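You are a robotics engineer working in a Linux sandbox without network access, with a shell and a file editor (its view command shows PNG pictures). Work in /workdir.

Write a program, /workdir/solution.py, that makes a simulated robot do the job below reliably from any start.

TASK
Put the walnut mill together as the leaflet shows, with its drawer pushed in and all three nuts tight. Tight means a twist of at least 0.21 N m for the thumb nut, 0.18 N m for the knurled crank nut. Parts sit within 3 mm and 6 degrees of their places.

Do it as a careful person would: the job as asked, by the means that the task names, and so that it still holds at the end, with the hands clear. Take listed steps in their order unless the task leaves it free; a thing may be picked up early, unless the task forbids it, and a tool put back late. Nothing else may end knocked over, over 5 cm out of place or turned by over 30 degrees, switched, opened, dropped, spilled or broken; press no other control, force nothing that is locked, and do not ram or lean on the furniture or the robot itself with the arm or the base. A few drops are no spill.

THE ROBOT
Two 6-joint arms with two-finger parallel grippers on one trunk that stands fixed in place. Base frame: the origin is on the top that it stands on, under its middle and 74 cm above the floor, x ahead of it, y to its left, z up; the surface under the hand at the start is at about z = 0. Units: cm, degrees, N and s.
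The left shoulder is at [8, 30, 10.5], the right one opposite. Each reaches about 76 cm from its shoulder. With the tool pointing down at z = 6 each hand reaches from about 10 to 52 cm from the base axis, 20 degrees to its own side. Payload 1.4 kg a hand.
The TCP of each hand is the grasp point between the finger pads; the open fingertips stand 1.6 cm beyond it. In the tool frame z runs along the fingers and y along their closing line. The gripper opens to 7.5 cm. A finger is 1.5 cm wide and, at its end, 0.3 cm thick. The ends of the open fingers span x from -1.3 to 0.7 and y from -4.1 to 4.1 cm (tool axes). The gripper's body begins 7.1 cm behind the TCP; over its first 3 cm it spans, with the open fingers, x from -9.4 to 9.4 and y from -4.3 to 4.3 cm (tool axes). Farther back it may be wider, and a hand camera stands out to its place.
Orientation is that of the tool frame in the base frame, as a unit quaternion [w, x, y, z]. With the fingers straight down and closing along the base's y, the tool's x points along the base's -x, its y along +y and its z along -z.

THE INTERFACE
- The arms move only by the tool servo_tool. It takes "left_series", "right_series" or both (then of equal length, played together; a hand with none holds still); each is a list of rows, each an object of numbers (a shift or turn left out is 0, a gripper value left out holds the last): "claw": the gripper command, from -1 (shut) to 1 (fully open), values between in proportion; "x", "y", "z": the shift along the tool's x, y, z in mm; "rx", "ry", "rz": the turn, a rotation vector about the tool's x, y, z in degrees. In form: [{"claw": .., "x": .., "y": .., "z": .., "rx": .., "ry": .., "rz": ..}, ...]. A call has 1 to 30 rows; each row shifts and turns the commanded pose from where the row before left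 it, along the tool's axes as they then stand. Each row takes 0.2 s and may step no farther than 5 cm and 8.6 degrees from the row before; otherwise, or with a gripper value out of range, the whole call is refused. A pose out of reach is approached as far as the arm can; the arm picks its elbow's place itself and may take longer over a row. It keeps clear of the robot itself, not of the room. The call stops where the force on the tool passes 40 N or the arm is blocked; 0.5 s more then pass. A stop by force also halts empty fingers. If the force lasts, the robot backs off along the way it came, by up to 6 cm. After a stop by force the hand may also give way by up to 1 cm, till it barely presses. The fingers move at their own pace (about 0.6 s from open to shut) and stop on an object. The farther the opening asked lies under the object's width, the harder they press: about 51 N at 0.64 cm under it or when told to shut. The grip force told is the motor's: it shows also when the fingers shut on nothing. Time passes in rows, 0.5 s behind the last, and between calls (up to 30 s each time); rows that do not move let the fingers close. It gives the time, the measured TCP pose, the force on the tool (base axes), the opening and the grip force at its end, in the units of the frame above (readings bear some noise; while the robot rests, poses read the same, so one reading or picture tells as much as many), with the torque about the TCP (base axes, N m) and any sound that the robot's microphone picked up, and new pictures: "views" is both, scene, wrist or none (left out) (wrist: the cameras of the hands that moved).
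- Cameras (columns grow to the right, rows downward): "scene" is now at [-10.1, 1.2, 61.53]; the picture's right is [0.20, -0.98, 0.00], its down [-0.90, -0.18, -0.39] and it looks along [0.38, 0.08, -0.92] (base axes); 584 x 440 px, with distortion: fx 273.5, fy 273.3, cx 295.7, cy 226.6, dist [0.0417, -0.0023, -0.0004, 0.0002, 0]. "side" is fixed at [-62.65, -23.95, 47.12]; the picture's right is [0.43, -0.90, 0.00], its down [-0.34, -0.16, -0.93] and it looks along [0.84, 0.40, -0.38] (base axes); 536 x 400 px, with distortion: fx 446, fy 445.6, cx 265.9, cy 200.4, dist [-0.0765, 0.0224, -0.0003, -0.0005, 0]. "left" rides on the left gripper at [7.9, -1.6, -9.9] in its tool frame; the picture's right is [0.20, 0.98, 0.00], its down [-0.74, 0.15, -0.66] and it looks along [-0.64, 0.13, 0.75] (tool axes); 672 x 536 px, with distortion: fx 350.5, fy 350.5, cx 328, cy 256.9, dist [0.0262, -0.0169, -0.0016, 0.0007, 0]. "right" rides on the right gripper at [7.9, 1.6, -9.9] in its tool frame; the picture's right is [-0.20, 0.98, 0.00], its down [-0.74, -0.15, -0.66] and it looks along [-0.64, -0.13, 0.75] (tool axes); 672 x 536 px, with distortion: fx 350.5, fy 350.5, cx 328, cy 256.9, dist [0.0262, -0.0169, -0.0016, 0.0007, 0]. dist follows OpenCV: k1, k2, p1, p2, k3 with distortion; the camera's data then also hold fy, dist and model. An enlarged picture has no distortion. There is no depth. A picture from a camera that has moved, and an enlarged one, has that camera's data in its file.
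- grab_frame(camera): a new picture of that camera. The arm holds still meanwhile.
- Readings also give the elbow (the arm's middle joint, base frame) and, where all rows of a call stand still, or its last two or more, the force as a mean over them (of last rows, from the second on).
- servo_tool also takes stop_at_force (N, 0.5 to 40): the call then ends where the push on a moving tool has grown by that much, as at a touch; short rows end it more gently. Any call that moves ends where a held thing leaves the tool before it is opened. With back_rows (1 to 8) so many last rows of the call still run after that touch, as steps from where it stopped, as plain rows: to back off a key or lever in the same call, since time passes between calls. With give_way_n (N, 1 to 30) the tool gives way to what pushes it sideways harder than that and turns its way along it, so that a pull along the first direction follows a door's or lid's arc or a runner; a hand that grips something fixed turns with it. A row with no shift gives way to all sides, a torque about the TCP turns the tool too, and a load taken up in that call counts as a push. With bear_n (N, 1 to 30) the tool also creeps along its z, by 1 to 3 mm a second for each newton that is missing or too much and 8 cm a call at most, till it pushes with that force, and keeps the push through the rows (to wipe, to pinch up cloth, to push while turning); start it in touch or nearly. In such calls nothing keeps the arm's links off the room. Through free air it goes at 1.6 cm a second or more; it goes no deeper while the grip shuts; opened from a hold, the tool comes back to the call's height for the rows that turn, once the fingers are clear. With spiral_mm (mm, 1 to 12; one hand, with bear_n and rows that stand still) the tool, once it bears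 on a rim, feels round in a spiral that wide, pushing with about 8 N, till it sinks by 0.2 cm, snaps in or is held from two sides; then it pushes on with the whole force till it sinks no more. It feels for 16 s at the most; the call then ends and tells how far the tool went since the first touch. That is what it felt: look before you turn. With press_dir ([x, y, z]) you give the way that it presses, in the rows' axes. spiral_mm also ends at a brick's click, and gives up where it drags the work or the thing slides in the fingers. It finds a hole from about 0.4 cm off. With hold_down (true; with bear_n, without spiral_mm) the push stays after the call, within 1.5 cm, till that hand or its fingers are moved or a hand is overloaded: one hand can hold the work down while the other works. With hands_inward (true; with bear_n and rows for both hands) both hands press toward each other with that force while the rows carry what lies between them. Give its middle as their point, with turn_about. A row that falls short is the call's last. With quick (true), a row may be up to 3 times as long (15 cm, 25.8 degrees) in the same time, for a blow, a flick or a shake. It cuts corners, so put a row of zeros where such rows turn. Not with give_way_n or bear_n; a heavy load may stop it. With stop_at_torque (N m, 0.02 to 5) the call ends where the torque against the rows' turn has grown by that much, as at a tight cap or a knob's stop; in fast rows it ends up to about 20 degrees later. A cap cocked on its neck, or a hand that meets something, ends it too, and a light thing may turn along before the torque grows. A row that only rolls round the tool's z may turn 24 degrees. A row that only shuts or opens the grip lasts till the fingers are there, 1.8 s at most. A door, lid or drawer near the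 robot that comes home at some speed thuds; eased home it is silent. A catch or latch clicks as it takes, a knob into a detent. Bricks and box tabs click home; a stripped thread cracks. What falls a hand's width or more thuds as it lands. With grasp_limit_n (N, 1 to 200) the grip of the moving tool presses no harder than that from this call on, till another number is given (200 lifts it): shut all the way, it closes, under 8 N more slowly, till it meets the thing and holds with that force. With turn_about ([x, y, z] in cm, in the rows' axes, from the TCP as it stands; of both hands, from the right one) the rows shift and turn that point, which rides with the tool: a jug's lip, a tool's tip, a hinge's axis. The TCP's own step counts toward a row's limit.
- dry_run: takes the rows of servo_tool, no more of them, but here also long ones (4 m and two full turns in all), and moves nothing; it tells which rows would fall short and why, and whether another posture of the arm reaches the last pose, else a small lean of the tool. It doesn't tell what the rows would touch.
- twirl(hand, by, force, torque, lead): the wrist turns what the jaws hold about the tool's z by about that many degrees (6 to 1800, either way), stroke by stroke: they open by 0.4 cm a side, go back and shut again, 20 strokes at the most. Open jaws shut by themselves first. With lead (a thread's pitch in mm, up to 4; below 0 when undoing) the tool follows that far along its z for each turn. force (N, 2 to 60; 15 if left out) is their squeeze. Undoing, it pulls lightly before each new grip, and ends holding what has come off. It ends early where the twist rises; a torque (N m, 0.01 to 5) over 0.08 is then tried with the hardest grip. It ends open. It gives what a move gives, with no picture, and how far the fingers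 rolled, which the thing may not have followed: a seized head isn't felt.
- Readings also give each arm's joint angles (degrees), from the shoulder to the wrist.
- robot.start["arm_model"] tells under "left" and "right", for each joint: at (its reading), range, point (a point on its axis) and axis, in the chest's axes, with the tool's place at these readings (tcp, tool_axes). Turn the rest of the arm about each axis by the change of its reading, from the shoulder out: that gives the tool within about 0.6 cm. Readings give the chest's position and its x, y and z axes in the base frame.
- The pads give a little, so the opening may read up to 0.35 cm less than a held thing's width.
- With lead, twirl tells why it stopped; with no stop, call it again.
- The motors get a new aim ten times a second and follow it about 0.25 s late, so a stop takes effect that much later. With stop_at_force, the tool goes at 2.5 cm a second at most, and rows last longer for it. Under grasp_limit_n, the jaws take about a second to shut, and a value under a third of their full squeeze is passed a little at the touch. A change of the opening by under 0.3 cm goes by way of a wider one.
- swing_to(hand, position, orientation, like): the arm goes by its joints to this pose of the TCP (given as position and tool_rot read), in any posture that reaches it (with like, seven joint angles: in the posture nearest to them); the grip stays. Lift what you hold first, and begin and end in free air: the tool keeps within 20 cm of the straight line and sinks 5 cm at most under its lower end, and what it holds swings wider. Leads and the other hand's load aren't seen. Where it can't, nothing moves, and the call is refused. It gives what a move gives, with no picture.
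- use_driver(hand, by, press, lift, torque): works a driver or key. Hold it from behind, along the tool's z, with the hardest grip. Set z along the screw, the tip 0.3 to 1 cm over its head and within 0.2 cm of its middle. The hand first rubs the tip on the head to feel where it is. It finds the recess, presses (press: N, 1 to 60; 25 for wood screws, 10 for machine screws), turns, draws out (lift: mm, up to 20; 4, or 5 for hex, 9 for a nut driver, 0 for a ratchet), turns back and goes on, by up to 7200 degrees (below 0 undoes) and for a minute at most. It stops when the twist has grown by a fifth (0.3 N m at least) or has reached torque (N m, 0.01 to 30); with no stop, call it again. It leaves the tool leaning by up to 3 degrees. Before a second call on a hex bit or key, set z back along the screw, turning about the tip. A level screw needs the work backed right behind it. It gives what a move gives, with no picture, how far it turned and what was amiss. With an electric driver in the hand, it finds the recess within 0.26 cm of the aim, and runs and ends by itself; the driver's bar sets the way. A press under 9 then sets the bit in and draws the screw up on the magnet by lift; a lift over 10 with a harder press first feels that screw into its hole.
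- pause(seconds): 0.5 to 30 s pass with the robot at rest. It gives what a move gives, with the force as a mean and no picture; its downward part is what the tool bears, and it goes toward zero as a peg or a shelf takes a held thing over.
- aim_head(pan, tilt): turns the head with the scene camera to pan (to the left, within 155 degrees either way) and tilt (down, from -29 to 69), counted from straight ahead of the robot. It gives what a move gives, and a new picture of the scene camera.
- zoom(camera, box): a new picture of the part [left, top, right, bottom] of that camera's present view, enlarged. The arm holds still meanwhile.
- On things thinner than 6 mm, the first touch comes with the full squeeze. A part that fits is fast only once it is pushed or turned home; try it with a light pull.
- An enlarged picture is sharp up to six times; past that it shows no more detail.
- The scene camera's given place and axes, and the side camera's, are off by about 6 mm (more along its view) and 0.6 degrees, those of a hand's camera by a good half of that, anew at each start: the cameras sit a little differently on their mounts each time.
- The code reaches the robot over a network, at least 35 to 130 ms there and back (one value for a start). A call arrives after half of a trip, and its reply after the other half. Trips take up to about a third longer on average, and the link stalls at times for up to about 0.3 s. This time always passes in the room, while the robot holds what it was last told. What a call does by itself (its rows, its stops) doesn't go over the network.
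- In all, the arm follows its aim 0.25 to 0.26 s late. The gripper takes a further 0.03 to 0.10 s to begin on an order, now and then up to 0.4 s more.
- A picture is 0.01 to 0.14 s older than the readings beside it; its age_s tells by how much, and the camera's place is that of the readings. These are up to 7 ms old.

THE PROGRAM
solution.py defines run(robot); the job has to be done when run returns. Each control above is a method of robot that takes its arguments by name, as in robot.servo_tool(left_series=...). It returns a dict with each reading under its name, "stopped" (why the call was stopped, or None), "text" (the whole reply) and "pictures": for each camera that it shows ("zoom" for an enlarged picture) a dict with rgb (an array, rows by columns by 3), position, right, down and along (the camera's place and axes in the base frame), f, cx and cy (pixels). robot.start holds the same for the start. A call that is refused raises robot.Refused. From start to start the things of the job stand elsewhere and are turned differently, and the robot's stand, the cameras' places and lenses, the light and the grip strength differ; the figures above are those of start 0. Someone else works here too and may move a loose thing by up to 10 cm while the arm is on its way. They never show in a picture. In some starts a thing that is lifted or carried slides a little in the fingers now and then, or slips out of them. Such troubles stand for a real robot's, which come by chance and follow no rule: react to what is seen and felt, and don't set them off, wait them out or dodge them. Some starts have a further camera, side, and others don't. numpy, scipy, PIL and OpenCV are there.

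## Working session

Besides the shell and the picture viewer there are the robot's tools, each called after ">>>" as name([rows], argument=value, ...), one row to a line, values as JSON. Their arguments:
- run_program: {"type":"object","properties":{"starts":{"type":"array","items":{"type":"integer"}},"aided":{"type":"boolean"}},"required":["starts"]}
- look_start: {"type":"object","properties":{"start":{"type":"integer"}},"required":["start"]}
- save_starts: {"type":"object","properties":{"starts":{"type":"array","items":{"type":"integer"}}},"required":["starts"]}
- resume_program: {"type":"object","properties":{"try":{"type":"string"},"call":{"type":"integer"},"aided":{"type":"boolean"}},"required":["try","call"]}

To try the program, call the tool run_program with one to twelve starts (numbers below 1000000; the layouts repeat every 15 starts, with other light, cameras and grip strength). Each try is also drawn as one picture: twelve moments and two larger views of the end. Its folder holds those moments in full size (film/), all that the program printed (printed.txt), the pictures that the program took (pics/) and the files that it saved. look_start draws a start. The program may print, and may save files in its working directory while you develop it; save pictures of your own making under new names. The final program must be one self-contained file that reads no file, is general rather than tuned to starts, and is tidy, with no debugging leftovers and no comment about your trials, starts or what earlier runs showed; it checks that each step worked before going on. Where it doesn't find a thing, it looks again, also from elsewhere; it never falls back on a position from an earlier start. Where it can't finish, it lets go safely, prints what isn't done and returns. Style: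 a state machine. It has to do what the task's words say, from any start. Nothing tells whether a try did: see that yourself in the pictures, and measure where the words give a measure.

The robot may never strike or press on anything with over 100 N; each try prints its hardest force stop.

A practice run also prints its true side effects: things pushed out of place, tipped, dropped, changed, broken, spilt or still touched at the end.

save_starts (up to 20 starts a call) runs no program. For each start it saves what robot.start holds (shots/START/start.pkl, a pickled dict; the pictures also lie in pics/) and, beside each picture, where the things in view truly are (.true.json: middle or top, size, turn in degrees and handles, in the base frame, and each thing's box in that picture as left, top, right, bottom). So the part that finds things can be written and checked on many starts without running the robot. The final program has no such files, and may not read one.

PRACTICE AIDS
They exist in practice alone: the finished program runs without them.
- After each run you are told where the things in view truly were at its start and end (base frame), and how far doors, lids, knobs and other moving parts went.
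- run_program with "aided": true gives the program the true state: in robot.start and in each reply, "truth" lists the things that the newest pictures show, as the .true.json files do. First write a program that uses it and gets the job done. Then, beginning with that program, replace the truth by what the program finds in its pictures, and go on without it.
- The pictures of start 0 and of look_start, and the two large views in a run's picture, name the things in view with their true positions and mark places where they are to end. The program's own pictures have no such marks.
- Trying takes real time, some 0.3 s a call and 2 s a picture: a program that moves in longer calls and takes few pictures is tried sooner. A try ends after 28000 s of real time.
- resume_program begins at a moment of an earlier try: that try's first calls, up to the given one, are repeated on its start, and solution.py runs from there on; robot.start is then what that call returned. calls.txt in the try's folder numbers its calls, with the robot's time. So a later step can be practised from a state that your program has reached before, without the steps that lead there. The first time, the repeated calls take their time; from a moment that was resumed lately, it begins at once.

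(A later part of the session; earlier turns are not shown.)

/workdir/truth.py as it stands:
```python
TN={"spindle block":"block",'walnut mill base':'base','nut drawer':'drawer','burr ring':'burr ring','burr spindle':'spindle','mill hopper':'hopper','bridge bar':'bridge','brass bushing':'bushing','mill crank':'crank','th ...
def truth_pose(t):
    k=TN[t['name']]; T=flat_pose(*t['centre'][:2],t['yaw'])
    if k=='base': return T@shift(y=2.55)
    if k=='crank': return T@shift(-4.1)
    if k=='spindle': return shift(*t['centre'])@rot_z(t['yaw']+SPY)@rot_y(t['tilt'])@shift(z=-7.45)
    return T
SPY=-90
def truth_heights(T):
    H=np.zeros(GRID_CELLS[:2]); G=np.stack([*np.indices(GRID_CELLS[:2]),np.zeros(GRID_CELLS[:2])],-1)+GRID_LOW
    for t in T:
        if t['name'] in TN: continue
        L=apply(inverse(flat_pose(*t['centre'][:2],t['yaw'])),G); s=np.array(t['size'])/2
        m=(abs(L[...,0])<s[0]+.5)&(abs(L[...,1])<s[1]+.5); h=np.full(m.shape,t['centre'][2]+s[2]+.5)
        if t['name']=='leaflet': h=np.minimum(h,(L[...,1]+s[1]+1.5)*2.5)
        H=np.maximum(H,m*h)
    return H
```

```bash
cd /workdir; cat src/s40_arm.py src/s47_steps.py; cat exp/x5.py; cat tw.py; cat tr.sh t.sh
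```

```text
# ----------------------------------------------------------------------------
# The robot: its cameras, and its arms with their rough shapes.
# ----------------------------------------------------------------------------

FULL_OPENING = 7.5
JOINT_STIFFNESS = vec(140, 140, 140, 17.5, 17.5, 17.5)  # N cm for each degree
PAD = vec(-0.25, 0, 1.05)
# A finger's sections: z, its x at the straight and the sloping edge, its y at the inner and the outer face.
FINGER_SECTIONS = np.array([(-6.3, 0.43, -7.5, 0.43, 2.97), (-0.96, 0.46, -3.09, 0.07, 0.75), (1.6, 0.46, -0.7, 0, 0.28)])


def finger_shape(sign):
    rims = [[(x0, sign * y0, z), (x1, sign * y0, z), (x1, sign * y1, z), (x0, sign * y1, z)]
            for z, x0, x1, y0, y1 in FINGER_SECTIONS]
    return Shape(Prism(*rims[:2]), Prism(*rims[1:]), vague=[box(9, 9, (-9, -4.6)), box((-9, -4.5), 9, 9)])


def finger_balls():
    """Points on both shut fingers, each with the room it should keep: x, y, z, radius, side."""
    out = []
    for z, count in ((1.6, 3), (0.9, 3), (0.1, 4), (-0.96, 4), (-2.1, 5), (-3.4, 5), (-4.8, 5), (-6.3, 5)):
        x0, x1, y0, y1 = (np.interp(z, FINGER_SECTIONS[:, 0], column) for column in FINGER_SECTIONS.T[1:])
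        out += [(x, sign * y, z, 0.09 * (1.6 - z) + 0.09 * max(-1 - z, 0), sign)
                for x in np.linspace(x0, x1, count) for y in (y0, y1) for sign in (1, -1)]
    return np.array(out)


def ball_rows(*rows):
    """Spheres in rows of (link, first centre, last centre, radius, count): x, y, z, radius, link."""
    return np.array([(*centre, radius, link) for link, first, last, radius, count in rows
                     for centre in np.linspace(first, last, count)])


def arm_balls(side):
    lens = vec(8.6, -1.7 if side == "left" else 1.7, -10.8)
    return ball_rows(
        (0, (0, 0, -7.5), (1.5, 0, 0.5), 4.9, 3), (1, (0, 0, 5), (0, 0, 18), 3.9, 5),
        (1, (0, 0, 22), (0, 0, 26.4), 5.2, 2), (2, (0.5, 0, 5), (5, 0, 5.5), 5.4, 2), (2, (10, 0, 6), (19, 0, 6), 3.3, 4),
        (3, (0, 0, 0), (0, 0, 0), 4.6, 1), (3, (3, 0, -3.5), (6.5, 0, -7.4), 3.7, 3), (4, (0, 0, 0), (3, 0, 0), 3.5, 2),
        (5, (0, 0, -2), (0, 0, -6), 3.4, 3),
        *[(6, (x, -4.2, -8.2), (x, 4.2, -8.2), 1.6, 5) for x in (-8.3, -5.6, -2.9, -0.2)],
        (6, (-0.5, 0, -11), lens - (2.5, 0, 0), 1.2, 4), (6, lens, lens, 2.2, 1))


FINGERS = {sign: finger_shape(sign) for sign in (1, -1)}
FINGER_BALLS = finger_balls()
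ARM_BALLS = {side: arm_balls(side) for side in SIDES}
POLE_BALLS = ball_rows((0, (0, 0, 1), (0, 0, 4), 5.6, 2), (0, (0, 0, 8.5), (0, 0, 8.5), 4.2, 1),
                       (0, (0, 0, 11), (-17, 0, 53), 2.3, 17))
MOUNTS = Shape(*[box(3.8, 10.2, (0, 0.5), at=shift(*root[:2])) for root in ROOT.values()],
               *[rod(4.0, 0, 14, at=shift(*root[:2])) for root in ROOT.values()])


def ball_centres(side, q):
    """The arm's spheres in one or many postures."""
    balls = ARM_BALLS[side]
    return np.concatenate([apply(frame, balls[balls[:, 4] == k, :3]) for k, frame in enumerate(links(side, q))], -2)


def camera_pose(shot):
    u, _, v = np.linalg.svd(np.array([shot["right"], shot["down"], shot["along"]], float).T)
    return pose(u @ v, shot["position"])


class Camera(Frame):
    def __init__(self, robot, name, mount, local):
        super().__init__(mount, local)
        self.robot, self.name = robot, name
        self.view = self.develop(robot.start["pictures"][name])

    def develop(self, shot):
        rgb, centre = np.asarray(shot["rgb"]), (shot["cx"], shot["cy"])
        if "dist" not in shot:
            return Picture(rgb, shot["f"], centre, self)
        lens, ideal = (np.array([[shot["f"], 0, centre[0]], [0, f, centre[1]], [0, 0, 1]]) for f in (shot["fy"], shot["f"]))
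        rgb, filled = (cv2.undistort(image, lens, np.array(shot["dist"], float), None, ideal)
                       for image in (rgb, np.full(rgb.shape[:2], 255, np.uint8)))
        picture = Picture(rgb, shot["f"], centre, self)
        picture.masked = cv2.dilate((filled < 255).astype(np.uint8), np.ones((9, 9), np.uint8))
        return picture

    def whole(self):
        return self.develop(self.robot.grab_frame(camera=self.name)["pictures"][self.name])

    def enlarged(self, low, high):
        part = [int(v) for v in (*np.maximum(low, 0), *np.minimum(high, self.view.size))]
        return self.develop(self.robot.zoom(camera=self.name, box=part)["pictures"]["zoom"])

    def panorama(self):
        """The whole view at three times its size, pieced together from enlarged pictures."""
        whole = self.whole()
        out = Picture(cv2.resize(whole.rgb, None, fx=3, fy=3), 3 * whole.focal, 3 * whole.centre + 1, self)
        out.masked = cv2.resize(whole.masked, None, fx=3, fy=3)
        for cell in np.array(list(product(range(3), repeat=2))):
            tile = self.enlarged(whole.size * cell / 3 - 3, whole.size * (cell + 1) / 3 + 3)
            scale = out.focal / tile.focal
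            warp = np.c_[scale * np.eye(2), out.centre - scale * tile.centre]
            rgb = cv2.warpAffine(tile.rgb, warp, out.size, flags=cv2.INTER_CUBIC, borderMode=cv2.BORDER_REPLICATE)
            inside = cv2.warpAffine(1 - tile.masked, warp, out.size, flags=cv2.INTER_NEAREST) > 0
            gain = np.median((out.rgb[inside] + 1.0) / (rgb[inside] + 1.0), 0)
            out.rgb[inside], out.masked[inside] = np.minimum(rgb[inside] * gain, 255), 0
        return out

    def close_up(self, point, radius):
        """An enlarged picture of a ball around a point, or the whole view if that is as good."""
        pixel, depth = self.view.project(point)
        size = self.view.size
        half = size * max(radius * self.view.focal / depth / size[1], 1 / 12)
        if half[0] > 0.42 * size[0]:
            return self.whole()
        middle = np.clip(pixel, half, size - half)
        return self.enlarged(middle - half, middle + half)


class Arm:
    """One arm. Its poses are true ones, but for told, the motors' last order, and aim, the reading that it should give."""

    def __init__(self, robot, side, base):
        self.robot, self.side = robot, side
        self.aim = self.told = read_tool(robot.start, side)
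        self.hand = Hand(side, base, self.aim)
        self.camera = Camera(robot, side, self.hand, inverse(self.aim) @ camera_pose(robot.start["pictures"][side]))
        self.camera.loosen((0.2, 0.2, 0.4), 0.25)
        self.fingers = {sign: Body(shape, self.hand) for sign, shape in FINGERS.items()}
        self.bulk = Body(None, base)
        self.held = None
        self.note(robot.start)

    def note(self, reply):
        self.reply = reply
        self.hand.read(read_tool(reply, self.side))
        self.width = reply[self.side + "_gripper_width"]
        for sign, finger in self.fingers.items():
            finger.local = shift(y=sign * self.width / 2)
        self.bulk.shape = Balls(ball_centres(self.side, self.posture), ARM_BALLS[self.side][:, 3])

    @property
    def posture(self):
        return solve(self.side, self.hand.world)

    @property
    def pad(self):
        return apply(self.hand.world, PAD)

    @property
    def gripping(self):
        """Whether fingers that were told to shut have something between them."""
        return self.width > 0.1

    @property
    def lag(self):
        """How far the pads stay off their aim; contact shows in it, as the joints are soft."""
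        return apply(self.hand.reading, PAD) - apply(self.aim, PAD)

    @property
    def twist(self):
        """The torque against a clockwise turn about the vertical through the pads, with the joints' friction in it."""
        lever = (self.hand.place - self.pad) / 100
        return (self.reply[self.side + "_torque"] + np.cross(lever, self.reply[self.side + "_ft_force"]))[2]

    def order_for(self, aim):
        return within_reach(self.side, pose(aim @ inverse(self.aim) @ self.told, (aim + self.told - self.aim)[:3, 3]))

    def pushing(self, tool, point, force):
        """The pose to aim for so that the soft joints, held at a tool pose, put a force on a point."""
        q = solve(self.side, tool)
        wrench = np.r_[np.degrees(force), np.cross(point - tool[:3, 3], force)]
        return forward(self.side, q + wrench @ jacobian(self.side, q) / JOINT_STIFFNESS)

    def send(self, aims, openings=(), **options):
        """Plays one row for each aim, with the opening of the same number. Tells whether it went through."""
        for first in range(0, len(aims), 30):
            some = aims[first:first + 30]
            orders = [self.told, *map(self.order_for, some)]
            rows = [row_between(a, b) for a, b in zip(orders, orders[1:])]
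            for row, opening in zip(rows, openings[first:]):
                if opening is not None:
                    row["claw"] = float(np.clip(2 * opening / FULL_OPENING - 1, -1, 1))
            self.note(self.robot.servo_tool(**{self.side + "_series": rows}, **options))
            if self.reply["stopped"] or "short" in self.reply["text"]:
                self.aim = self.told = self.hand.reading
                return False
            self.aim, self.told = some[-1], orders[-1]
        return True

    def aims_along(self, poses, step=4.0):
        aims = [self.aim]
        for goal in map(self.hand.reading_for, poses):
            start = aims[-1]
            distance, angle = gap(start, goal)
            count = max(1, math.ceil(max(distance / step, angle / 8.0)))
            aims += [blend(start, goal, (k + 1) / count) for k in range(count)]
        return aims[1:]

    def press(self, *poses, step=0.25, **options):
        """Moves through poses where the hand or its load may touch something."""
        return self.send(self.aims_along(poses, step), **options)

    def move(self, *poses, step=1.5, within=1.1, **options):
        """Moves through poses in free air and eases out. Tells whether it arrived."""
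        aims = self.aims_along(poses, step)
        before = aims[-2] if len(aims) > 1 else self.aim
        if gap(before, aims[-1])[0] > 0.4:
            aims[-1:-1] = [blend(before, aims[-1], share) for share in (0.6, 0.9)]
        arrived, most = self.send(aims, **options), within + 0.8 * bool(self.held)
        if arrived and norm(self.lag) > 0.5 * most:
            self.send([self.aim] * 3)
        if not arrived or norm(self.lag) > most:
            return False
        self.aim = self.hand.reading
        return True

    def relax(self, opening=None):
        """Stops pushing, then sets the fingers."""
        self.send([blend(self.aim, self.hand.reading, share) for share in (1 / 3, 2 / 3, 1, 1)], [None] * 3 + [opening])

    def open(self, opening):
        self.send([self.aim], [opening])

    def shut(self, force=200):
        self.send([self.aim] * 2, [0.0], grasp_limit_n=force)


# ----------------------------------------------------------------------------
# The leaflet's steps.
# ----------------------------------------------------------------------------


# Where a close fit begins: its distance from the seat, its play, the part that guides it, and the free way before it.
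Gate = namedtuple("Gate", "start play guide lead", defaults=("base", 0.35))

# Tilts, for each cm of height, that ease an arm's reach over the mill.
SWAYS = [np.zeros(3)] + [2.7 * heading(angle) for angle in range(0, 360, 90)]


class Step:
    """A part goes to a seat on a holder, through some gates.

    mouth: how much of the fit a picture should show.
    way: from where it comes, in the mill's axes.
    short: how far from the seat the hand lets go; it is pushed or screwed from there.
    twist: what makes a nut tight.
    wiggle: how far it is turned to and fro where it does not go in.
    droop: how far it tips under its own weight until a nut holds it.
    """

    def __init__(self, name, holder, seat, mouth, *gates, way=UP, short=0.0, twist=0.0, wiggle=1.5, droop=0.0):
        self.name, self.holder, self.seat, self.mouth, self.gates = name, holder, seat, mouth, gates
        self.way, self.short, self.twist, self.wiggle = way, short, twist, wiggle
        self.hover, self.within = gates[0].start + 1.3, 0.12 if short else 0.6
        self.droop = shift(z=0.015 * droop) @ rot_y(droop)

    def offset(self, mill, distance, sway):
        """The move from the seat to a point of the way, tilted by a sway before the narrow gates.

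        A level way runs just above its floor, and begins higher still.
        """
        free = np.clip(distance - max(gate.start for gate in self.gates if gate.play <= 0.2), 0, 4.5)
        rise = (1 - self.way[2]) * (0.27 if distance <= self.hover else 2.8)
        tilt = turned_about(turn(mill[:3, :3] @ sway * free), apply(mill, self.seat[:3, 3]))
        return moved(tilt, mill[:3, :3] @ self.way * distance + UP * rise)

    def moves(self, mill, sway):
        """The moves that the part must be free to make from its seat."""
        distances = np.linspace(self.short, self.hover, 3 + int((self.hover - self.short) / 5))
        return [self.offset(mill, distance, sway) for distance in (*distances, self.hover + 1.2)]

    def holds(self, off, most):
        """Whether a pose, seen from the seat, is straight and on the way no farther out than so much."""
        out = off[:3, 3] @ self.way
        aside = norm(off[:3, 3] - out * self.way)
        return (-0.3 < out < most + self.droop[2, 3] and aside < 0.6 + 0.04 * self.short
                and tilt_of(off) < 6 + 20 * self.twist + 1.2 * tilt_of(self.droop))


STEPS = (
    Step("drawer", "base", shift(0, -2.23, 1.52), 9.0, Gate(10.45, 0.2), way=vec(0, -1, 0), short=6.5),
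    Step("burr ring", "base", shift(z=9.8), 4.5, Gate(0.8, 0.08), wiggle=3.0),
    Step("spindle", "base", shift(z=6.6), 8.0, Gate(5.2, 1.0), Gate(2.0, 0.15, "burr ring"), Gate(1.2, 0.06)),
    Step("hopper", "base", shift(z=10.6), 6.0, Gate(10.9, 0.6), Gate(1.2, 0.08, "burr ring")),
    Step("bridge", "base", shift(z=16.0), 7.0, Gate(5.5, 0.5, "spindle"), Gate(3.9, 0.25, "spindle"),
         Gate(3.25, 0.3, "spindle"), Gate(2.9, 0.08, lead=0.1), Gate(0.68, 0.06)),
    Step("bushing", "base", shift(z=16.0), 3.0, Gate(5.5, 0.25, "spindle"), Gate(3.9, 0.1, "spindle"),
         Gate(3.2, 0.08, "spindle"), Gate(1.0, 0.08, "bridge")),
    *[Step("thumb nut", "base", shift(x, 0, 17.0), 2.8, Gate(1.8, 0.08), short=0.75, twist=0.21) for x in POSTS],
    Step("crank", "spindle", shift(z=12.6), 6.0, Gate(2.3, 0.13, "spindle"), Gate(0.7, 0.08, "spindle"),
         wiggle=7.0, droop=14.0),
    Step("crank nut", "base", shift(z=20.0), 2.8, Gate(1.5, 0.08, "spindle"), short=0.6, twist=0.18))
def _turn_nut(s,st,nut,seat,twist):
    arm=st.arm; R=s.robot
    def yaw():
        arm.camera.whole(); T=[t for t in R.truth if t['name']=='thumb nut']
        if not T: return '?',None
        t=min(T,key=lambda t:norm(t['centre']-nut.middle)); return round(t['yaw']),t['centre'][2]
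    o='run:'; z=nut.middle[2]
    for k in range(34):
        place=seat+UP*(z-17.7); s.regrip(st,nut,place,30)
        ok=arm.send([arm.hand.reading_for(t) for t in st.arc(place-.2*UP,st.first,st.last,QUICK_TURN)],quick=True,stop_at_torque=.2)
        y,zz=yaw(); z=zz or z; o+=f' {y}/{z}:{100*arm.twist:.0f}'+'!'*(not ok)
        if (not ok and z<17.85) or z<17.35: break
    print(o)
    def fine(n):
        o='do:'
        while n>0:
            s.regrip(st,nut,place,200); o+=' |'
            for az in np.arange(st.first-6,st.last-1,-6):
                arm.press(st.tool(place,az+3),st.tool(place,az)); txt=arm.reply['text']; o+=f' {yaw()[0]}:{100*arm.twist:.0f}'+'CRACK'*('crack' in txt); n-=6
                if n<=0: break
        print(o,yaw())
    fine(150)
    arm.relax(st.opening); arm.move(*st.arc(place,st.azimuth,st.last)); o=f'undo {yaw()}'; R.pause(seconds=20); o+=f' {yaw()}'; arm.shut(200)
    for az in np.arange(st.last+6,st.first,6): arm.press(st.tool(place,az)); o+=f' {yaw()[0]}:{100*arm.twist:.0f}'
    print(o); fine(120)
    raise KeyboardInterrupt
Worker.turn_nut=_turn_nut
import sys,re,glob
for d in sorted(glob.glob('/workdir/runs/%03d_*'%int(sys.argv[1]))):
    if len(sys.argv)>2 and not d.endswith('start'+sys.argv[2]): continue
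    o=d[14:]
    for l in open(d+'/trace.txt'):
        m=re.search(r'Tz (\S+)',l)
        if 'STATE screw' in l: o+='\n %s %s:'%(l.split()[0],l.split()[3]); k=0
        elif 'press<tighten' in l: o+=' T%d'%round(100*float(m[1]))
        elif 'turn_nut<screw' in l: o+=' %d'%round(100*float(m[1]))
        elif 'shut<regrip' in l and 'T' in o[-4:]: o+=' |'
        elif 'torque grew' in l: o+=' !'
    print(o)
#!/bin/bash
# tr.sh run start pattern [from] [to]
awk -v a=${4:-0} -v b=${5:-99999} '($1+0>=a && $1+0<=b)' /workdir/runs/$(printf %03d $((10#$1)))_start$2/trace.txt | grep -E "${3:-.}" | sed -E 's/ +/ /g; s/\[ /[/g; s/ \]/]/g; s/([ [-])0\./\1./g' | cut -c1-${W:-200}
#!/bin/bash
# short trace
W=400 ./tr.sh "$@" | sed -E 's/ F \[[^]]*\] Tz [-.0-9]+//; s/pad \[[^]]*\] //; s/ cpu=[0-9]+//' | cut -c1-${W:-170}
```

```bash
cd /workdir; wc runs/027_start3/trace.txt; cat runs/027_start3/printed.txt | cut -c1-220 | head -80; cat hooks.py
```

```text
  303  6222 32029 runs/027_start3/trace.txt
run: -113/18.4:14 127/18.4:19 7/18.3:21 -114/18.3:9 126/18.2:16 5/18.2:17 -115/18.2:14 124/18.1:22 3/18.1:13 -117/18.0:17 122/18.0:14 3/17.9:12 -117/17.9:17 123/17.9:14 3/17.8:15 -117/17.8:19 123/17.7:15 12/17.7:-25!
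screw: the fingers met something at the thumb nut
run: -6/17.7:-31!
screw: the fingers missed the thumb nut
run: -54/17.7:-10!
do: | -54:99 -54:102 -54:103 -54:62 -54:47 -54:77 -57:107 -60:95 -60:80 -60:57 -60:46 -60:84 -60:110 -60:70 -60:74 -60:18 | -60:51 -60:81 -60:98 -60:107 -60:66 -60:47 -60:73 -60:107 -60:79 (-60, 17.7)
undo (-60, 17.7) (-60, 17.7) -57:-47 -50:-33 -45:-18 -38:-27 -32:-17 -26:-11 -20:-12 -14:-14 -8:-9 -2:-4 4:-10 10:-9 16:-18 22:-20 28:-11 34:-7
do: | 29:16 23:17 17:15 11:11 5:7 -1:6 -7:14 -13:13 -19:13 -24:8 -31:11 -36:6 -42:16 -48:32 -54:33 -60:23 | -60:52 -60:79 -60:97 -60:106 (-60, 17.7)
until 6 1143

# ---- development hooks ----
import pickle,sys,os,traceback,types,re,time
exec(open('/workdir/truth.py').read())
np.set_printoptions(precision=2,suppress=True,linewidth=200)
G=globals()
STATIC={**{n:v for n,v in G.items() if isinstance(v,(Shape,Kind))},**{'K'+n:k for n,k in KINDS.items()},**{'F%d'%n:k for n,k in FINGERS.items()},**{'S%d'%n:k for n,k in enumerate(STEPS)}}
class Pk(pickle.Pickler):
    def persistent_id(s,o):
        if isinstance(o,Log): return ('robot',)
        if isinstance(o,type) and G.get(o.__name__) is o and o.__module__==Log.__module__: return ('class',o.__name__)
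        if isinstance(o,(Shape,Kind,Step)):
            for n,v in STATIC.items():
                if v is o: return ('static',n)
        if isinstance(o,np.ndarray) and o.size>200000: return ('big',)
def dump(o,f):
    with open(f,'wb') as h: Pk(h).dump(o)
def undump(f,robot=None):
    class U(pickle.Unpickler):
        def persistent_load(s,p): return robot if p[0]=='robot' else G[p[1]] if p[0]=='class' else STATIC[p[1]] if p[0]=='static' else None
    r=U(open(f,'rb')).load()
    for p in r[0].parts: p.__dict__.setdefault('missed_at',[])
    return r
def _gs(s):
    d={k:v for k,v in s.__dict__.items() if k in('focal','centre','camera','size')}
    if getattr(s,'keep',0): d['png']=cv2.imencode('.png',np.dstack([s.rgb,s.masked]),[cv2.IMWRITE_PNG_COMPRESSION,1])[1].tobytes()
    return d
def _ss(s,d):
    s.__dict__.update(d)
    if 'png' in d: a=cv2.imdecode(np.frombuffer(d['png'],np.uint8),-1); s.rgb=a[...,:3].copy(); s.masked=a[...,3].copy()
    else: s.masked=np.zeros(s.size[::-1],np.uint8)
Picture.__getstate__=_gs; Picture.__setstate__=_ss
class Log:
    n=0; f=None
    def __init__(s,robot): s.r=robot; s.start=robot.start; s.Refused=robot.Refused; s.truth=robot.start.get('truth'); s.L=[]
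    def __getattr__(s,n):
        f=getattr(s.r,n)
        def g(**k):
            Log.n+=1; r=f(**k)
            if r.get('truth'): s.truth=r['truth']
            s.L.append((Log.n,n,k,{a:b for a,b in r.items() if a!='pictures'}))
            for l in r.get('text','').split('\n'):
                if not l.startswith(('left_','right_','clock','chest','head','left joints','right joints','taken','stops so far')) and 'of its own' not in l: say('  !!',l[:300])
            return r
        return g
def say(*a):
    if Log.f: _print(Log.n,*a,file=Log.f,flush=True)
    else: _print(*a)
def wrapm(cls,name,after):
    f=getattr(cls,name)
    def g(s,*a,**k): r=f(s,*a,**k); after(s,r,*a,**k); return r
    setattr(cls,name,g)
def _sent(s,r,aims,*a,**k):
    who='<'.join(f.name for f in traceback.extract_stack()[::-1] if f.name not in('g','_sent','send'))
    o=''
    if s.held: 
        d=inverse(JOB.goal.world)@s.held.world; o=f'off {s.held.place-JOB.goal.place} rot {JOB.goal.world[:3,:3]@rotvec_of(d)}'
    say(' ','<'.join(who.split('<')[:2]),s.side[0],len(aims),'pad',s.pad,'lag',s.lag,'w',s.width,'F',np.array(s.reply[s.side+'_ft_force']),'Tz',s.reply[s.side+'_torque'][2],o)
def drawfit(P,sights,w=480):
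    k=w/P.size[0]; im=cv2.resize((255*(P.rgb[:,:,::-1]/255)**.7).astype(np.uint8),None,fx=k,fy=k,interpolation=cv2.INTER_AREA)
    for s in sights:
        if s.picture is not P: continue
        px=(P.project(apply(s.body.world,s.points))[0]+.5)*k-.5
        for (u,v),m in zip(np.clip(px,-9,9000),s.matched): cv2.circle(im,(int(u*8),int(v*8)),5,(0,255,0) if m else (0,0,255),-1,cv2.LINE_AA,3)
    return cv2.resize(im,(w,int(w*.78)))
def nameof(b): return b.kind.name if hasattr(b,'kind') else 'f'
def hook_match():
    m=Worker.match; last={}
    wrapm(Fit,'search',lambda s,r,*a: last.update(F=s,n=last.get('n',0)+1)); wrapm(Fit,'accept',lambda s,r,*a: last.update(F=s))
    def g(s,pictures,needed,*a,**k):
        tag=f'{Log.n:04d}'
        if not os.path.exists(f'look/{tag}.pkl'):
            for P in pictures: P.keep=1
            dump((s,pictures,needed,a,k),f'look/{tag}.pkl')
            for P in pictures: P.keep=0
        b=needed[-1] if needed else s.mill; w0=b.world; l0=b.local.copy(); arm=next((x for x in s.arms.values() if x.camera is pictures[-1].camera),s.arms['left']); h0=arm.pad
        last['n']=0; r=m(s,pictures,needed,*a,**k); F=last['F']
        cv2.imwrite(f'look/{tag}.jpg',np.hstack([drawfit(P,F.sights) for P in pictures]))
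        T=[t for t in (s.robot.truth or []) if TN.get(t['name'])==nameof(b)]; o=''
        if T: t=min(T,key=lambda t:norm(t['centre']-b.middle)); o=f"true-est {t['centre']-b.middle} tilt {t['tilt']}/{tilt_of(b.world):.1f}"
        say('  LOOK',r,last['n'],' '.join(f'{nameof(x)[:7]}={F.support(x):.2f}' for x in dict.fromkeys([b]+[q.body for q in F.sights]) if x is b or x is s.mill),'/'.join(f'{F.support(b,P):.1f}' for P in pictures),'dhand',arm.pad-h0,'dlocal',twist_of(inverse(l0)@b.local),o)
        return r
    Worker.match=g
def layout(): return json.load(open('/workdir/keep/truths.json'))[int(os.getcwd().split('start')[-1])%15]
def hook_find():
    R=[]; wrapm(Search,'rate',lambda s,r,g,*m: R.append((r,m)))
    f=Search.find
    def g(s,top):
        R.clear(); r=f(s,top); p=s.part; C=[(x,m) for x,m in R if m]
        e=lambda m:min([norm(t['centre']-m) for t in layout() if TN.get(t['name'],t['name'])==p.kind.name],default=-1)
        B=[max([x for x,m in C if m[0] is P],key=lambda x:x.merit) for P in dict.fromkeys(m[0] for x,m in C)]
        say('  FIND',p.kind.name,r,f'pre {max([x.merit for x,m in R if not m],default=0):.2f}',[f'{x.merit:.2f}/{x.fit.support():.2f} e{e(x.middle):.1f} T{tilt_of(x.pose):.0f}' for x in B],p.middle if r else '')
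        if r: P=C[-1][1][0]; cv2.imwrite(f'look/{Log.n:04d}_f.jpg',drawfit(P,B[-1].fit.sights))
        return r
    Search.find=g; k=Worker.seek
    def seek(s,P):
        tag=f'look/{Log.n:04d}_seek'; P.keep=1; dump((s,P),tag+'.pkl'); P.keep=0; r=k(s,P)
        S=[Sight(P,p,s.occluders) for p in s.parts if p.found]; cv2.imwrite(tag+'.jpg',drawfit(P,S,1000)); return r
    Worker.seek=seek
    def charted(s,r):
        P=s.scene.last; H=s.room.heights; a=cv2.remap(P.rgb[...,::-1],P.project(GROUND)[0].astype(np.float32),None,cv2.INTER_LINEAR); a=np.uint8(255*(a/255)**.6)
        m=(H>0)&s.top; a[H>99]//=3; a[m]=np.c_[0*H[m],255-H[m]*9,255+0*H[m]]; say('  CHART',s.room.rest['left'][[0,3]],s.room.rest['right'][[0,3]])
        cv2.imwrite(f'look/{Log.n:04d}_chart.png',cv2.resize(a[::-1,::-1],None,fx=3,fy=3,interpolation=0))
    wrapm(Camera,'whole',lambda s,r: setattr(s,'last',r)); wrapm(Worker,'chart',charted)
def truth_survey(s):
    T=json.load(open('/workdir/keep/truths.json')); t0=[t for t in s.robot.start['truth'] if 'base' in t['name']][0]
    T=min(T,key=lambda L:sum(norm(np.subtract(t['centre'],t0['centre']))+abs(t['yaw']-t0['yaw']) for t in L if 'base' in t['name']))
    if s.mill.found:
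        for a in s.arms.values(): s.park(a)
        s.scene.whole(); N=[t for t in s.robot.truth if t['name'] in TN and (t['centre'][2]<5 or 'base' in t['name'])]; say('TRUTH',[(t['name'],t['centre'],t['yaw'],t['tilt']) for t in s.robot.truth if t['name'] in TN]); used=[]
        for t in N:
            c=[p for p in s.parts if p.kind.name==TN[t['name']] and p.parent is s.table and p not in used]
            if c: p=min(c,key=lambda p:norm(p.middle-t['centre'])); used.append(p); p.put(s.table,truth_pose(t)).loosen_flat(.15,1); p.found=True
        return s.choose
    for t in T:
        if t['name'] in TN:
            p=next(p for p in s.parts if p.kind.name==TN[t['name']] and not p.found); p.put(s.table,truth_pose(t)).loosen_flat(.15,1); p.found=True
            if p.kind.name=='spindle': p.loosen(.1,1)
    s.room.set_clutter(truth_heights(T)); s.room.rest={'left':vec(20,-35,100,55,0,0),'right':vec(-20,-35,100,55,0,0)}
    for a in s.arms.values(): s.park(a)
    s.match([s.scene.whole(),s.scene.close_up(s.mill.middle,16)],[s.mill])
    return s.choose
import json
_print=print
def print(*a,**k):
    _print(*a,**k)
    if Log.f and not k: say('PRINT',*a)
def run(robot):
    global JOB
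    R=Log(robot); Log.f=open('trace.txt','w'); os.makedirs('look',exist_ok=True); os.makedirs('ck',exist_ok=True); t0=time.time()
    cv2.setNumThreads(1); CFG.update(CFG.get('by',{}).get(int(os.getcwd().split('start')[-1]),{}))
    wrapm(Arm,'send',_sent); hook_match(); hook_find()
    if CFG.get('truth'): Job.survey=truth_survey; truth_survey.__name__='survey'
    if CFG.get('resume'):
        f=CFG['resume']; JOB,name=undump(f,R); Log.n=int(re.findall(r'ck/(\d+)',f)[0]); JOB.room.set_clutter(JOB.room.heights)
    else: JOB,name=Job(R),'prepare'; JOB.done=CFG.get('first',0)
    def enter(s,state):
        name=state.__name__; dump((s,name),f'ck/{Log.n:04d}_{name}.pkl'); c=s.plan
        say('STATE',name,STEPS[min(s.done,len(STEPS)-1)].name,f't={time.time()-t0:.0f} cpu={time.process_time():.0f}',f'{c.part.kind.name} {c.arm.side} cost {c.cost:.1f} final {c.final} w {c.width} pad {apply(c.grip,PAD)} q {solve(c.arm.side,c.part.world@c.grip).round()} -> {solve(c.arm.side,c.goal@c.grip).round()}' if name=='fetch' else '')
        if name=='choose':
            while s.done in CFG.get('skip',()): s.done+=1
        if CFG.get('until') and eval(CFG['until']): raise KeyboardInterrupt
    try:
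        if CFG.get('exp'): G[CFG['exp']](JOB,R)
        else:
            e=Job.enter; Job.enter=lambda s,state:(enter(s,state),e(s,state))[1]; JOB.work(getattr(JOB,name))
    except KeyboardInterrupt: print('until',JOB.done,round(time.time()-t0))
    except Exception: say(traceback.format_exc()); print(traceback.format_exc()[-400:])
    finally: dump((JOB,'choose'),f'ck/{Log.n:04d}_end.pkl'); pickle.dump(R.L,open('log.pkl','wb'))
```

```bash
cd /workdir; grep -n "STATE\|PRINT\|!!" runs/027_start3/trace.txt | cut -c1-150 | tail -22; W=170 ./tr.sh 27 3 . 178 215 | head -50
```

```text
135:209   !! stopped in row 11 (left hand): the torque grew by the amount asked; the commanded pose is now the measured one
137:210 PRINT run: -113/18.4:14 127/18.4:19 7/18.3:21 -114/18.3:9 126/18.2:16 5/18.2:17 -115/18.2:14 124/18.1:22 3/18.1:13 -117/18.0:17 122/18.0:14 3/
161:253 PRINT screw: the fingers met something at the thumb nut
162:253 STATE recover thumb nut t=748 cpu=41 
165:255 STATE survey thumb nut t=754 cpu=41 
167:266 STATE search thumb nut t=773 cpu=44 
169:272 STATE choose thumb nut t=787 cpu=44 
170:272 STATE screw thumb nut t=787 cpu=45 
181:287   !! stopped in row 3 (right hand): the torque grew by the amount asked; the commanded pose is now the measured one
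183:288 PRINT run: -6/17.7:-31!
205:326 PRINT screw: the fingers missed the thumb nut
206:326 STATE recover thumb nut t=886 cpu=47 
209:328 STATE survey thumb nut t=891 cpu=47 
212:340 STATE search thumb nut t=917 cpu=51 
214:346 STATE choose thumb nut t=928 cpu=51 
215:346 STATE screw thumb nut t=928 cpu=52 
225:360   !! stopped in row 2 (left hand): the torque grew by the amount asked; the commanded pose is now the measured one
227:361 PRINT run: -54/17.7:-10!
257:416 PRINT do: | -54:99 -54:102 -54:103 -54:62 -54:47 -54:77 -57:107 -60:95 -60:80 -60:57 -60:46 -60:84 -60:110 -60:70 -60:74 -60:18 | -60:51 -60:8
277:454 PRINT undo (-60, 17.7) (-60, 17.7) -57:-47 -50:-33 -45:-18 -38:-27 -32:-17 -26:-11 -20:-12 -14:-14 -8:-9 -2:-4 4:-10 10:-9 16:-18 22:-20 28:-1
302:499 PRINT do: | 29:16 23:17 17:15 11:11 5:7 -1:6 -7:14 -13:13 -19:13 -24:8 -31:11 -36:6 -42:16 -48:32 -54:33 -60:23 | -60:52 -60:79 -60:97 -60:106
303:499 PRINT until 6 1143
178 regrip<_turn_nut l 13 pad [29.63 6.07 18.53] lag [-.06 -.15 .06] w 4.53 F [.3 1.6 -.5] Tz .0 
179 shut<regrip l 2 pad [29.67 6.22 18.53] lag [-.02 . .06] w 2.84 F [-1. 1.7 .2] Tz -.01 
180 _turn_nut<screw l 11 pad [29.52 6.18 18.41] lag [-.17 -.04 .16] w 2.84 F [-5.9 2.6 -.8] Tz .09 
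182 regrip<_turn_nut l 13 pad [29.58 6.06 18.63] lag [-.11 -.17 .16] w 4.53 F [-.7 2.5 -1.1] Tz .01 
183 shut<regrip l 2 pad [29.57 6.19 18.67] lag [-.12 -.03 .2] w 2.82 F [-1.1 2.3 .1] Tz -.01 
184 _turn_nut<screw l 11 pad [29.49 6.24 18.56] lag [-.19 .01 .31] w 2.82 F [-5.8 1.8 .5] Tz .07 
186 regrip<_turn_nut l 13 pad [29.67 5.99 18.45] lag [-.02 -.23 .1] w 4.51 F [-.6 2.7 -2.4] Tz -.01 
187 shut<regrip l 2 pad [29.57 6.18 18.46] lag [-.12 -.04 .09] w 2.86 F [.4 -1. .1] Tz -.05 
188 _turn_nut<screw l 11 pad [29.45 6.15 18.35] lag [-.24 -.07 .19] w 2.86 F [-6.3 2.6 -1.4] Tz .11 
190 regrip<_turn_nut l 13 pad [29.69 5.96 18.56] lag [-. -.26 .2] w 4.55 F [-.4 1.1 -.7] Tz .0 
191 move<settle l 1 pad [29.64 6.07 18.42] lag [-.05 -.1 .01] w 4.55 F [-.4 2.3 .] Tz -.01 
192 shut<regrip l 2 pad [29.62 6.24 18.27] lag [-.02 .17 -.16] w 2.86 F [-1.5 1. .] Tz .03 
193 _turn_nut<screw l 11 pad [29.5 6.21 18.19] lag [-.19 -.01 .03] w 2.86 F [-6. 2.3 .] Tz .09 
195 regrip<_turn_nut l 13 pad [29.65 6.34 18.25] lag [-.04 .12 -.11] w 4.55 F [.1 1.6 -1.3] Tz .01 
196 shut<regrip l 2 pad [29.72 6.23 18.25] lag [.03 . -.11] w 2.86 F [-.8 1.2 .5] Tz .01 
197 _turn_nut<screw l 11 pad [29.5 6.12 18.18] lag [-.18 -.1 .02] w 2.86 F [-5.1 1.3 -.1] Tz .11 
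199 regrip<_turn_nut l 13 pad [29.68 6.23 18.17] lag [-.01 . -.1] w 4.55 F [-1.2 2.2 -.7] Tz -.02 
200 shut<regrip l 2 pad [29.71 6.25 18.1] lag [.02 .03 -.17] w 2.86 F [1.2 -.1 -.4] Tz .02 
201 _turn_nut<screw l 11 pad [29.41 6.07 18.03] lag [-.27 -.16 -.03] w 2.86 F [-6.6 2.3 .2] Tz .13 
203 regrip<_turn_nut l 14 pad [29.65 6.21 18.22] lag [-.04 -.02 -.04] w 4.55 F [-1.8 2.4 -.7] Tz -.04 
204 shut<regrip l 2 pad [29.7 6.25 18.23] lag [.01 .03 -.04] w 2.84 F [. . -.3] Tz .05 
205 _turn_nut<screw l 11 pad [29.48 6.15 18.14] lag [-.2 -.08 .08] w 2.86 F [-5.8 1.1 -.5] Tz .1 
207 regrip<_turn_nut l 13 pad [29.59 6.15 17.99] lag [-.1 -.07 -.17] w 4.55 F [. 4.1 -3.1] Tz -.08 
208 shut<regrip l 2 pad [29.63 6.19 18.01] lag [-.06 -.03 -.15] w 2.86 F [-1.1 1. -.4] Tz .02 
209 !! stopped in row 11 (left hand): the torque grew by the amount asked; the commanded pose is now the measured one
209 _turn_nut<screw l 11 pad [29.47 6.19 17.94] lag [. . .] w 2.86 F [4.3 -.2 2.2] Tz -.21 
210 PRINT run: -113/18.4:14 127/18.4:19 7/18.3:21 -114/18.3:9 126/18.2:16 5/18.2:17 -115/18.2:14 124/18.1:22 3/18.1:13 -117/18.0:17 122/18.0:14 3/17.9:12 -117/17.9:17 123
211 regrip<fine l 13 pad [29.7 6.31 18.12] lag [.01 .09 -.05] w 4.55 F [-.2 1.8 -1.2] Tz -.02 
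212 shut<regrip l 2 pad [29.79 6.24 18.15] lag [.1 .03 -.02] w 2.86 F [1.3 -.4 -.1] Tz .04 
213 press<fine l 2 pad [29.86 6.29 18.14] lag [.17 .08 -.03] w 2.86 F [. -3.3 2.8] Tz .48 
215 press<fine l 2 pad [29.92 6.28 18.12] lag [.22 .07 -.05] w 2.88 F [-.3 -3.3 1.] Tz .62 
```

```bash
cd /workdir; W=150 ./tr.sh 27 3 . 213 290 | sed 's/press<fine l 2//' | head -50
```

```text
213  pad [29.86 6.29 18.14] lag [.17 .08 -.03] w 2.86 F [. -3.3 2.8] Tz .48 
215  pad [29.92 6.28 18.12] lag [.22 .07 -.05] w 2.88 F [-.3 -3.3 1.] Tz .62 
217  pad [29.99 6.18 18.14] lag [.29 -.04 -.02] w 2.86 F [3.1 -6.5 5.6] Tz .56 
219  pad [30.18 6.14 18.12] lag [.48 -.07 -.05] w 2.82 F [.2 -3.9 2.7] Tz .45 
221  pad [30.12 6.16 18.15] lag [.42 -.05 -.] w 2.82 F [1.4 -10.7 5.] Tz 1.12 
223  pad [30.19 6.09 18.12] lag [.5 -.12 -.04] w 2.86 F [.6 -5.9 2.2] Tz .91 
225  pad [30.2 5.9 18.12] lag [.51 -.31 -.03] w 2.88 F [4.4 -7.3 4.] Tz .76 
227  pad [30.33 5.84 18.11] lag [.63 -.37 -.04] w 2.86 F [2.4 -6.6 2.6] Tz .86 
229  pad [30.17 5.86 18.1] lag [.48 -.35 -.04] w 2.82 F [-.1 -5.2 -.5] Tz .41 
231  pad [30.16 5.76 18.12] lag [.47 -.45 -.02] w 2.82 F [2.6 -6.5 2.6] Tz .8 
233  pad [30.21 6.01 18.09] lag [.52 -.2 -.06] w 2.86 F [-2.4 -3.1 -1.1] Tz 1.0 
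235  pad [30.18 6.11 18.1] lag [.49 -.1 -.04] w 2.86 F [-2.4 -2.1 -2.5] Tz .99 
237  pad [30.23 6.22 18.07] lag [.54 .01 -.08] w 2.86 F [1.2 -2.2 1.6] Tz .82 
239  pad [30.36 6.52 18.1] lag [.67 .32 -.05] w 2.86 F [-2.1 -2.3 -2.1] Tz 1.17 
241  pad [30.29 6.35 18.12] lag [.61 .14 -.02] w 2.79 F [-3.5 .7 -5.7] Tz .45 
243  pad [30.28 6.29 18.1] lag [.6 .08 -.04] w 2.79 F [-1.9 -1. -2.2] Tz .52 
245  pad [30.12 6.32 18.13] lag [.44 .11 -.01] w 2.79 F [-.5 -1.2 -.2] Tz .46 
247  pad [30.01 6.37 18.14] lag [.33 .16 -.01] w 2.77 F [-3.3 -.7 .3] Tz .79 
249  pad [30.04 6.5 18.18] lag [.36 .29 .02] w 2.73 F [-2.4 .7 .6] Tz .39 
251  pad [29.87 6.44 18.17] lag [.19 .22 .03] w 2.64 F [-3.4 . .7] Tz .37 
253 regrip<fine l 13 pad [31.48 6.08 19.52] lag [1.8 -.11 1.42] w 4.53 F [1.5 2.4 .6] Tz .0 
253 PRINT screw: the fingers met something at the thumb nut
253 STATE recover thumb nut t=748 cpu=41 
254 relax<let_go l 4 pad [31.76 6.06 19.68] lag [.27 -.01 .17] w 6.05 F [. -.5 .] Tz -.03 
255 move<let_go l 7 pad [29.53 5.79 24.81] lag [-.01 .07 -.42] w 6.05 F [.6 -2.1 .9] Tz -.05 
255 STATE survey thumb nut t=754 cpu=41 
256 move<travel l 20 pad [31.19 42.1 35.54] lag [-.79 -.01 .08] w 6.05 F [.6 .6 1.6] Tz .06 
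266 STATE search thumb nut t=773 cpu=44 
272 CHART [25. 45.] [-15. 45.]
272 STATE choose thumb nut t=787 cpu=44 
272 STATE screw thumb nut t=787 cpu=45 
273 move<travel r 21 pad [28.74 6.16 24.86] lag [-.2 -.09 .3] w 4.55 F [-.6 -1.5 -1.3] Tz .02 
276 LOOK True 4 thumb n=0.76 .9/0.7/0.7 dhand [-.22 -.48 .24] dlocal [.01 -.05 -.76 -.46 -.49 2.59] true-est [-.17 .36 -.05] tilt 0/0.5
277 move<reach r 7 pad [29.86 7.54 20.16] lag [-.09 .04 .27] w 4.55 F [.6 .6 1.7] Tz -.02 
279 LOOK True 4 thumb n=0.59 .0/0.6 dhand [-.02 .26 .04] dlocal [-.01 .02 -.01 .28 -.13 .23] true-est [-.16 .37 -.04] tilt 0/0.2
280 move<reach r 3 pad [30.39 7.91 17.94] lag [.03 -.03 -.3] w 4.55 F [-.3 -.5 .3] Tz -.02 
281 move<settle r 1 pad [30.39 8.03 18.23] lag [.03 .08 .07] w 4.55 F [1.7 3.6 .5] Tz .06 
282 move<screw r 8 pad [30.37 8.02 18.2] lag [-.02 .05 .] w 4.55 F [-4.4 -3.1 -4.5] Tz -.07 
284 LOOK True 1 thumb n=0.72 base=0.75 .7/0.7 dhand [.15 -.19 .34] dlocal [.02 . -.02 .06 -.01 -.09] true-est [-.19 .37 -.02] tilt 0/0.2
285 regrip<_turn_nut r 4 pad [30.46 7.92 18.19] lag [.08 -. .02] w 4.55 F [-2. -1.3 -1.5] Tz .02 
286 shut<regrip r 2 pad [30.35 7.88 18.19] lag [-.03 -.05 .02] w 2.88 F [1.9 1.7 1.7] Tz -.06 
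287 !! stopped in row 3 (right hand): the torque grew by the amount asked; the commanded pose is now the measured one
287 _turn_nut<screw r 9 pad [30.19 8.1 18.17] lag [. . .] w 2.84 F [-5.3 -3.3 -5.1] Tz -.26 
288 PRINT run: -6/17.7:-31!
289 regrip<fine r 4 pad [30.27 8.02 18.3] lag [-.12 .08 .14] w 4.51 F [-2. .2 -1.4] Tz .01 
290 shut<regrip r 2 pad [30.35 7.99 18.25] lag [-.04 .06 .08] w 2.86 F [-2. .7 .] Tz -.17 
```

```bash
cd /workdir; python3 tw.py 22 | cut -c1-900; for r in 25 26; do cat runs/0${r}_*/printed.txt | cut -c1-1100; done
```

```text
022_start30
 664 thumb: -2 10 -1 3 14 3 -4 10 0 1 15 1 -6 0 -1 -6 12 1 -5 18 5 -1 11 3 -2 13 3 0 16 1 5 13 0 -2 12 3 -1 15 3 -1 11 2 3 11 -1 0 13 -1 0 14 1 2 12 3 -5 12 3 -5 5 0 5 12 3 0 ! -6 -1 0 T22 T30 T36 T41 T52 T42 T52
 790 thumb: -1 15 2 2 12 0 -2 9 -1 -2 16 -2 6 12 0 2 7 -1 -4 14 -3 -2 14 -1 2 5 0 -8 10 -1 -2 -2 1 -4 9 1 2 13 3 8 14 4 1 30 0 -2 ! 1 -7 3 T11 T27 T14 T31 T17 T19 T15 0 1 ! -7 -4 -2 T27 T23 T25 T17 T26 T19 T19 T18 0 -2 ! -13 -3 1 T17 T28 T36 T25 T21 T29 T42 T22 T25 T24 T27 T24 T29 T48 T24 T30 T24 T29 T27 T26 T33 T37 T24 T29 T47 T31 T36 T42 T37 1 -2 ! -9 -3 2 T35 T21 T29 T35 T54 T42 T40 T39 T48 T58
022_start31
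 460 thumb: -5 11 3 -6 15 4 2 15 1 -3 11 2 20 6 3 10 13 6 4 11 4 0 12 1 -2 13 2 2 13 4 2 7 7 -2 16 4 -8 16 6 -9 14 4 5 12 3 3 8 2 4 12 4 14 5 2 -11 10 3 1 16 0 -13 12 2 -3 6 3 0 8 -1 -3 18 1 -1 ! -17 -2 -11 T21 T29 T29 T30 T35 T35 T40 T66 T49
 597 thumb: 1 10 1 5 7 0 -5 10 1 -3 15 -1 -7 14 -2 -9 14 0 3 7 -4 -1 13 0 9 13 -2 1 13 -2 -1 13 -2 9 13 -8 4 8 1 0 16 3 -2 13 -1 -5 10 -2 -6 3 1 5 21 2 3 15 3 2 ! -12 -4 -9 T14 T23 T10 T4 T11 T14 T23 5 -2 ! -11 -9 -4 T20 T14 T9 T18 T17 T39 T19 T41 T14 T22 T25 1 8 ! -3 -4 4 T22 T28 T12 T32 T30 T50 T98
022_start33
 483 thumb: -6 12 -2 -2 7 0 1 12 3 -4 10 -1 4 11 -3 0 11 1 0 10 1 2 12 5 5 8 3 -2 15 3 -4 8 -6 1 8 -1 -4 8 1 -4 12 2 -6 12 2 -7 10 4 -5 13 0 -1 13 4 0 ! -6 -2 7 T20 T30 T30 T40 T47 T61
 601 thumb: -2 11 7 -6 6 2 -1 11 5 0 4 6 -10 12 2 -9 11 5 4 14 0 -6 12 5 -2 15 2 -4 13 5 1 16 2 -1 15 2 2 12 4 -9 15 5 -1 6 5 -5 16 6 -3 ! -8 -2 2 T6 T24 T9 T23 T13 T15 T19 1 4 ! -7 -4 -6 T17 T23 T20 T23 T24 T16 T14 -3 -4 ! -5 -6 -3 T-2 T17 T17 T29 T14 T25 T13 3 -6 ! -17 -4 -5 T13 T11 T25 T15 T20 T23 T17 T17 0 -4 ! -3 -4 -1 T16 T32 T14 T31 T17 T30 T12 2 -3 ! -4 -1 -14 T21 T15 T14 T9 T16 T14 T16 0 4 19 2 -2 ! -2 -7 -3 T7 T16 T5 T7 T21 T17 T-3 -1 -5 ! -12 -2 -7 T17 T23 T18 T22 T26 T21 T24 T34 T27 T21 T33 T19 T19 T21 -1 6 ! -13 -7 -7 T8 T16 T17 T15 T18 T33 T35 T16 T18 T22 -1 -2 ! -7 -1 8 T19 T23 T29 T38 T24 T28 T23 T40 T35 T29 T47 T35 T29 T32 T36 T31 T38 T39 T45 T38 T35 T32 -1 4 ! -12 -4 -11 T21 T39 T24 T31 T31 T36 T60 T36 T38 T40 T34 T61 T64
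022_start37
 438 thumb: -3 13 -3 -2 12 4 1 6 1 -4 13 -5 -2 13 -2 2 14 -3 -5 13 1 -4 13 1 -5 10 2 -5 10 1 -13 12 1 -9 9 -1 5 8 -5 7 5 3 -8 10 0 3 12 3 4 13 0 -3 13 2 5 ! -1 -1 1 T23 T12 T31 T39 T55 T52
 564 thumb: 4 14 0 -17 0 -4 -6 16 -1 -4 10 -1 3 14 0 -10 12 2 5 16 2 4 15 1 0 14 1 15 15 1 -8 14 3 -5 11 2 -10 9 4 -13 10 2 5 8 0 1 10 2 -2 14 3 0 13 2 0 13 -2 1 11 9 -4 8 3 -8 8 4 -9 18 2 -7 ! -14 -4 -8 T9 T11 T8 T12 T11 T13 T21 5 -3 14 -1 -3 24 0 -16 9 1 -8 12 0 -5 ! -13 -6 -8 T29 T31 T29 T23 T22 T35 T7 T17 -1 -15 ! -13 -5 -16 T33 T31 T27 T22 T24 T22 T29 T36 T29 T23 T17 T24 T38 T28 T23 T25 -4 1 ! -10 -4 -4 T22 T40 T27 T26 T23 T28 T34 T31 T18 T47 T41 T28 T41 T27 T14 T51 0 4 ! -11 -7 -1 T18 T22 T30 T31 T32 T34 T40 T30 T38 T36 T36 T41 T59 T43 T42 T38 -1 9 ! -15 -7 9 T39 T39 T64 T69
nut [45.21  2.78 17.03] left 36 2.775808277268119 -64.72419172273189 -157.0
shut 0.01 -157.0
4 1 0.37 0.32 -158.0 
8 5 0.41 0.37 -162.0 
12 9 0.48 0.36 -165.0 
16 12 0.87 0.68 -169.0 
20 15 1.17 0.90 -169.0 
24 18 1.10 0.96 -169.0 
28 22 0.99 0.90 -169.0 
32 27 0.85 0.68 -169.0 
36 32 0.73 0.54 -169.0 
40 36 0.84 0.74 -169.0 
44 38 1.28 1.14 -169.0 
48 41 1.30 1.27 -169.0 
52 46 1.15 1.13 -169.0 
56 51 1.01 0.98 -169.0 
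60 55 0.88 0.90 -169.0 
64 60 0.73 0.66 -169.0 
nut [35.92  8.06 17.04] left 36 23.828754909966605 -96.1712450900334 23.0
shut 0.12 23.0
4 1 0.71 0.58 23.0 
8 5 0.79 0.49 23.0 
12 9 0.61 0.50 23.0 
16 12 0.67 0.42 23.0 
20 16 1.03 0.82 23.0 
24 19 0.96 1.08 23.0 
28 23 0.89 0.89 22.0 
32 28 0.75 1.05 19.0 
36 32 1.04 0.66 16.0 
40 37 0.44 0.47 12.0 
44 41 0.27 0.41 8.0 
48 45 0.21 0.48 5.0 
52 49 0.47 0.41 1.0 
56 53 0.37 0.23 -3.0 
60 55 0.83 0.86 -4.0 
64 62 0.31 0.23 -10.0 
68 66 0.25 0.33 -14.0 
72 69 0.48 0.28 -17.0 
76 71 0.91 0.79 -17.0 
80 77 0.73 0.50 -20.0 
84 80 0.90 0.59 -20.0 
88 84 0.88 0.79 -20.0 
92 89 0.31 0.21 -23.0 
96 94 0.30 0.24 -27.0 
100 97 0.79 0.84 -28.0 
nut [45.21  2.77 17.03] yaw -157 undo: -156:-28 -152:-45 -149:-37 -145:-34 -141:-28 -137:-39 -133:-42 -129:-28 -125:-26 -121:-49 |-93:-20 |-26:-25 |40:-13 |107:-19 |172:-17 |-121:-19 |-54:-15 |13:-20 |79:-22 |144:-22 |-150:-10
do:
nut [35.96  8.02 17.04] yaw 25 undo: 28:-11 31:-17 36:-13 40:-18 43:-17 48:-13 51:-13 56:-15 60:-10 64:-14 |144:-15
do: | 139:8 133:11 127:12 121:13 115:6 109:11 103:9 97:13 91:11 85:16 79:20 73:15 68:21 61:20 55:12 49:15 43:11 38:12 31:31 25:24 | 21:20 15:39 9:41 4:40 -2:61 -7:65 -13:62 -18:70 -21:77 -22:71 -24:87 -29:91 -34:107 -39:109 -45:106 -49:109 -53:124 -54:100 -54:88 -55:77 | -55:60 -56:130 -58:132 -58:103 -58:118 -59:83 -59:77 -60:113 -60:115 -61:115
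```

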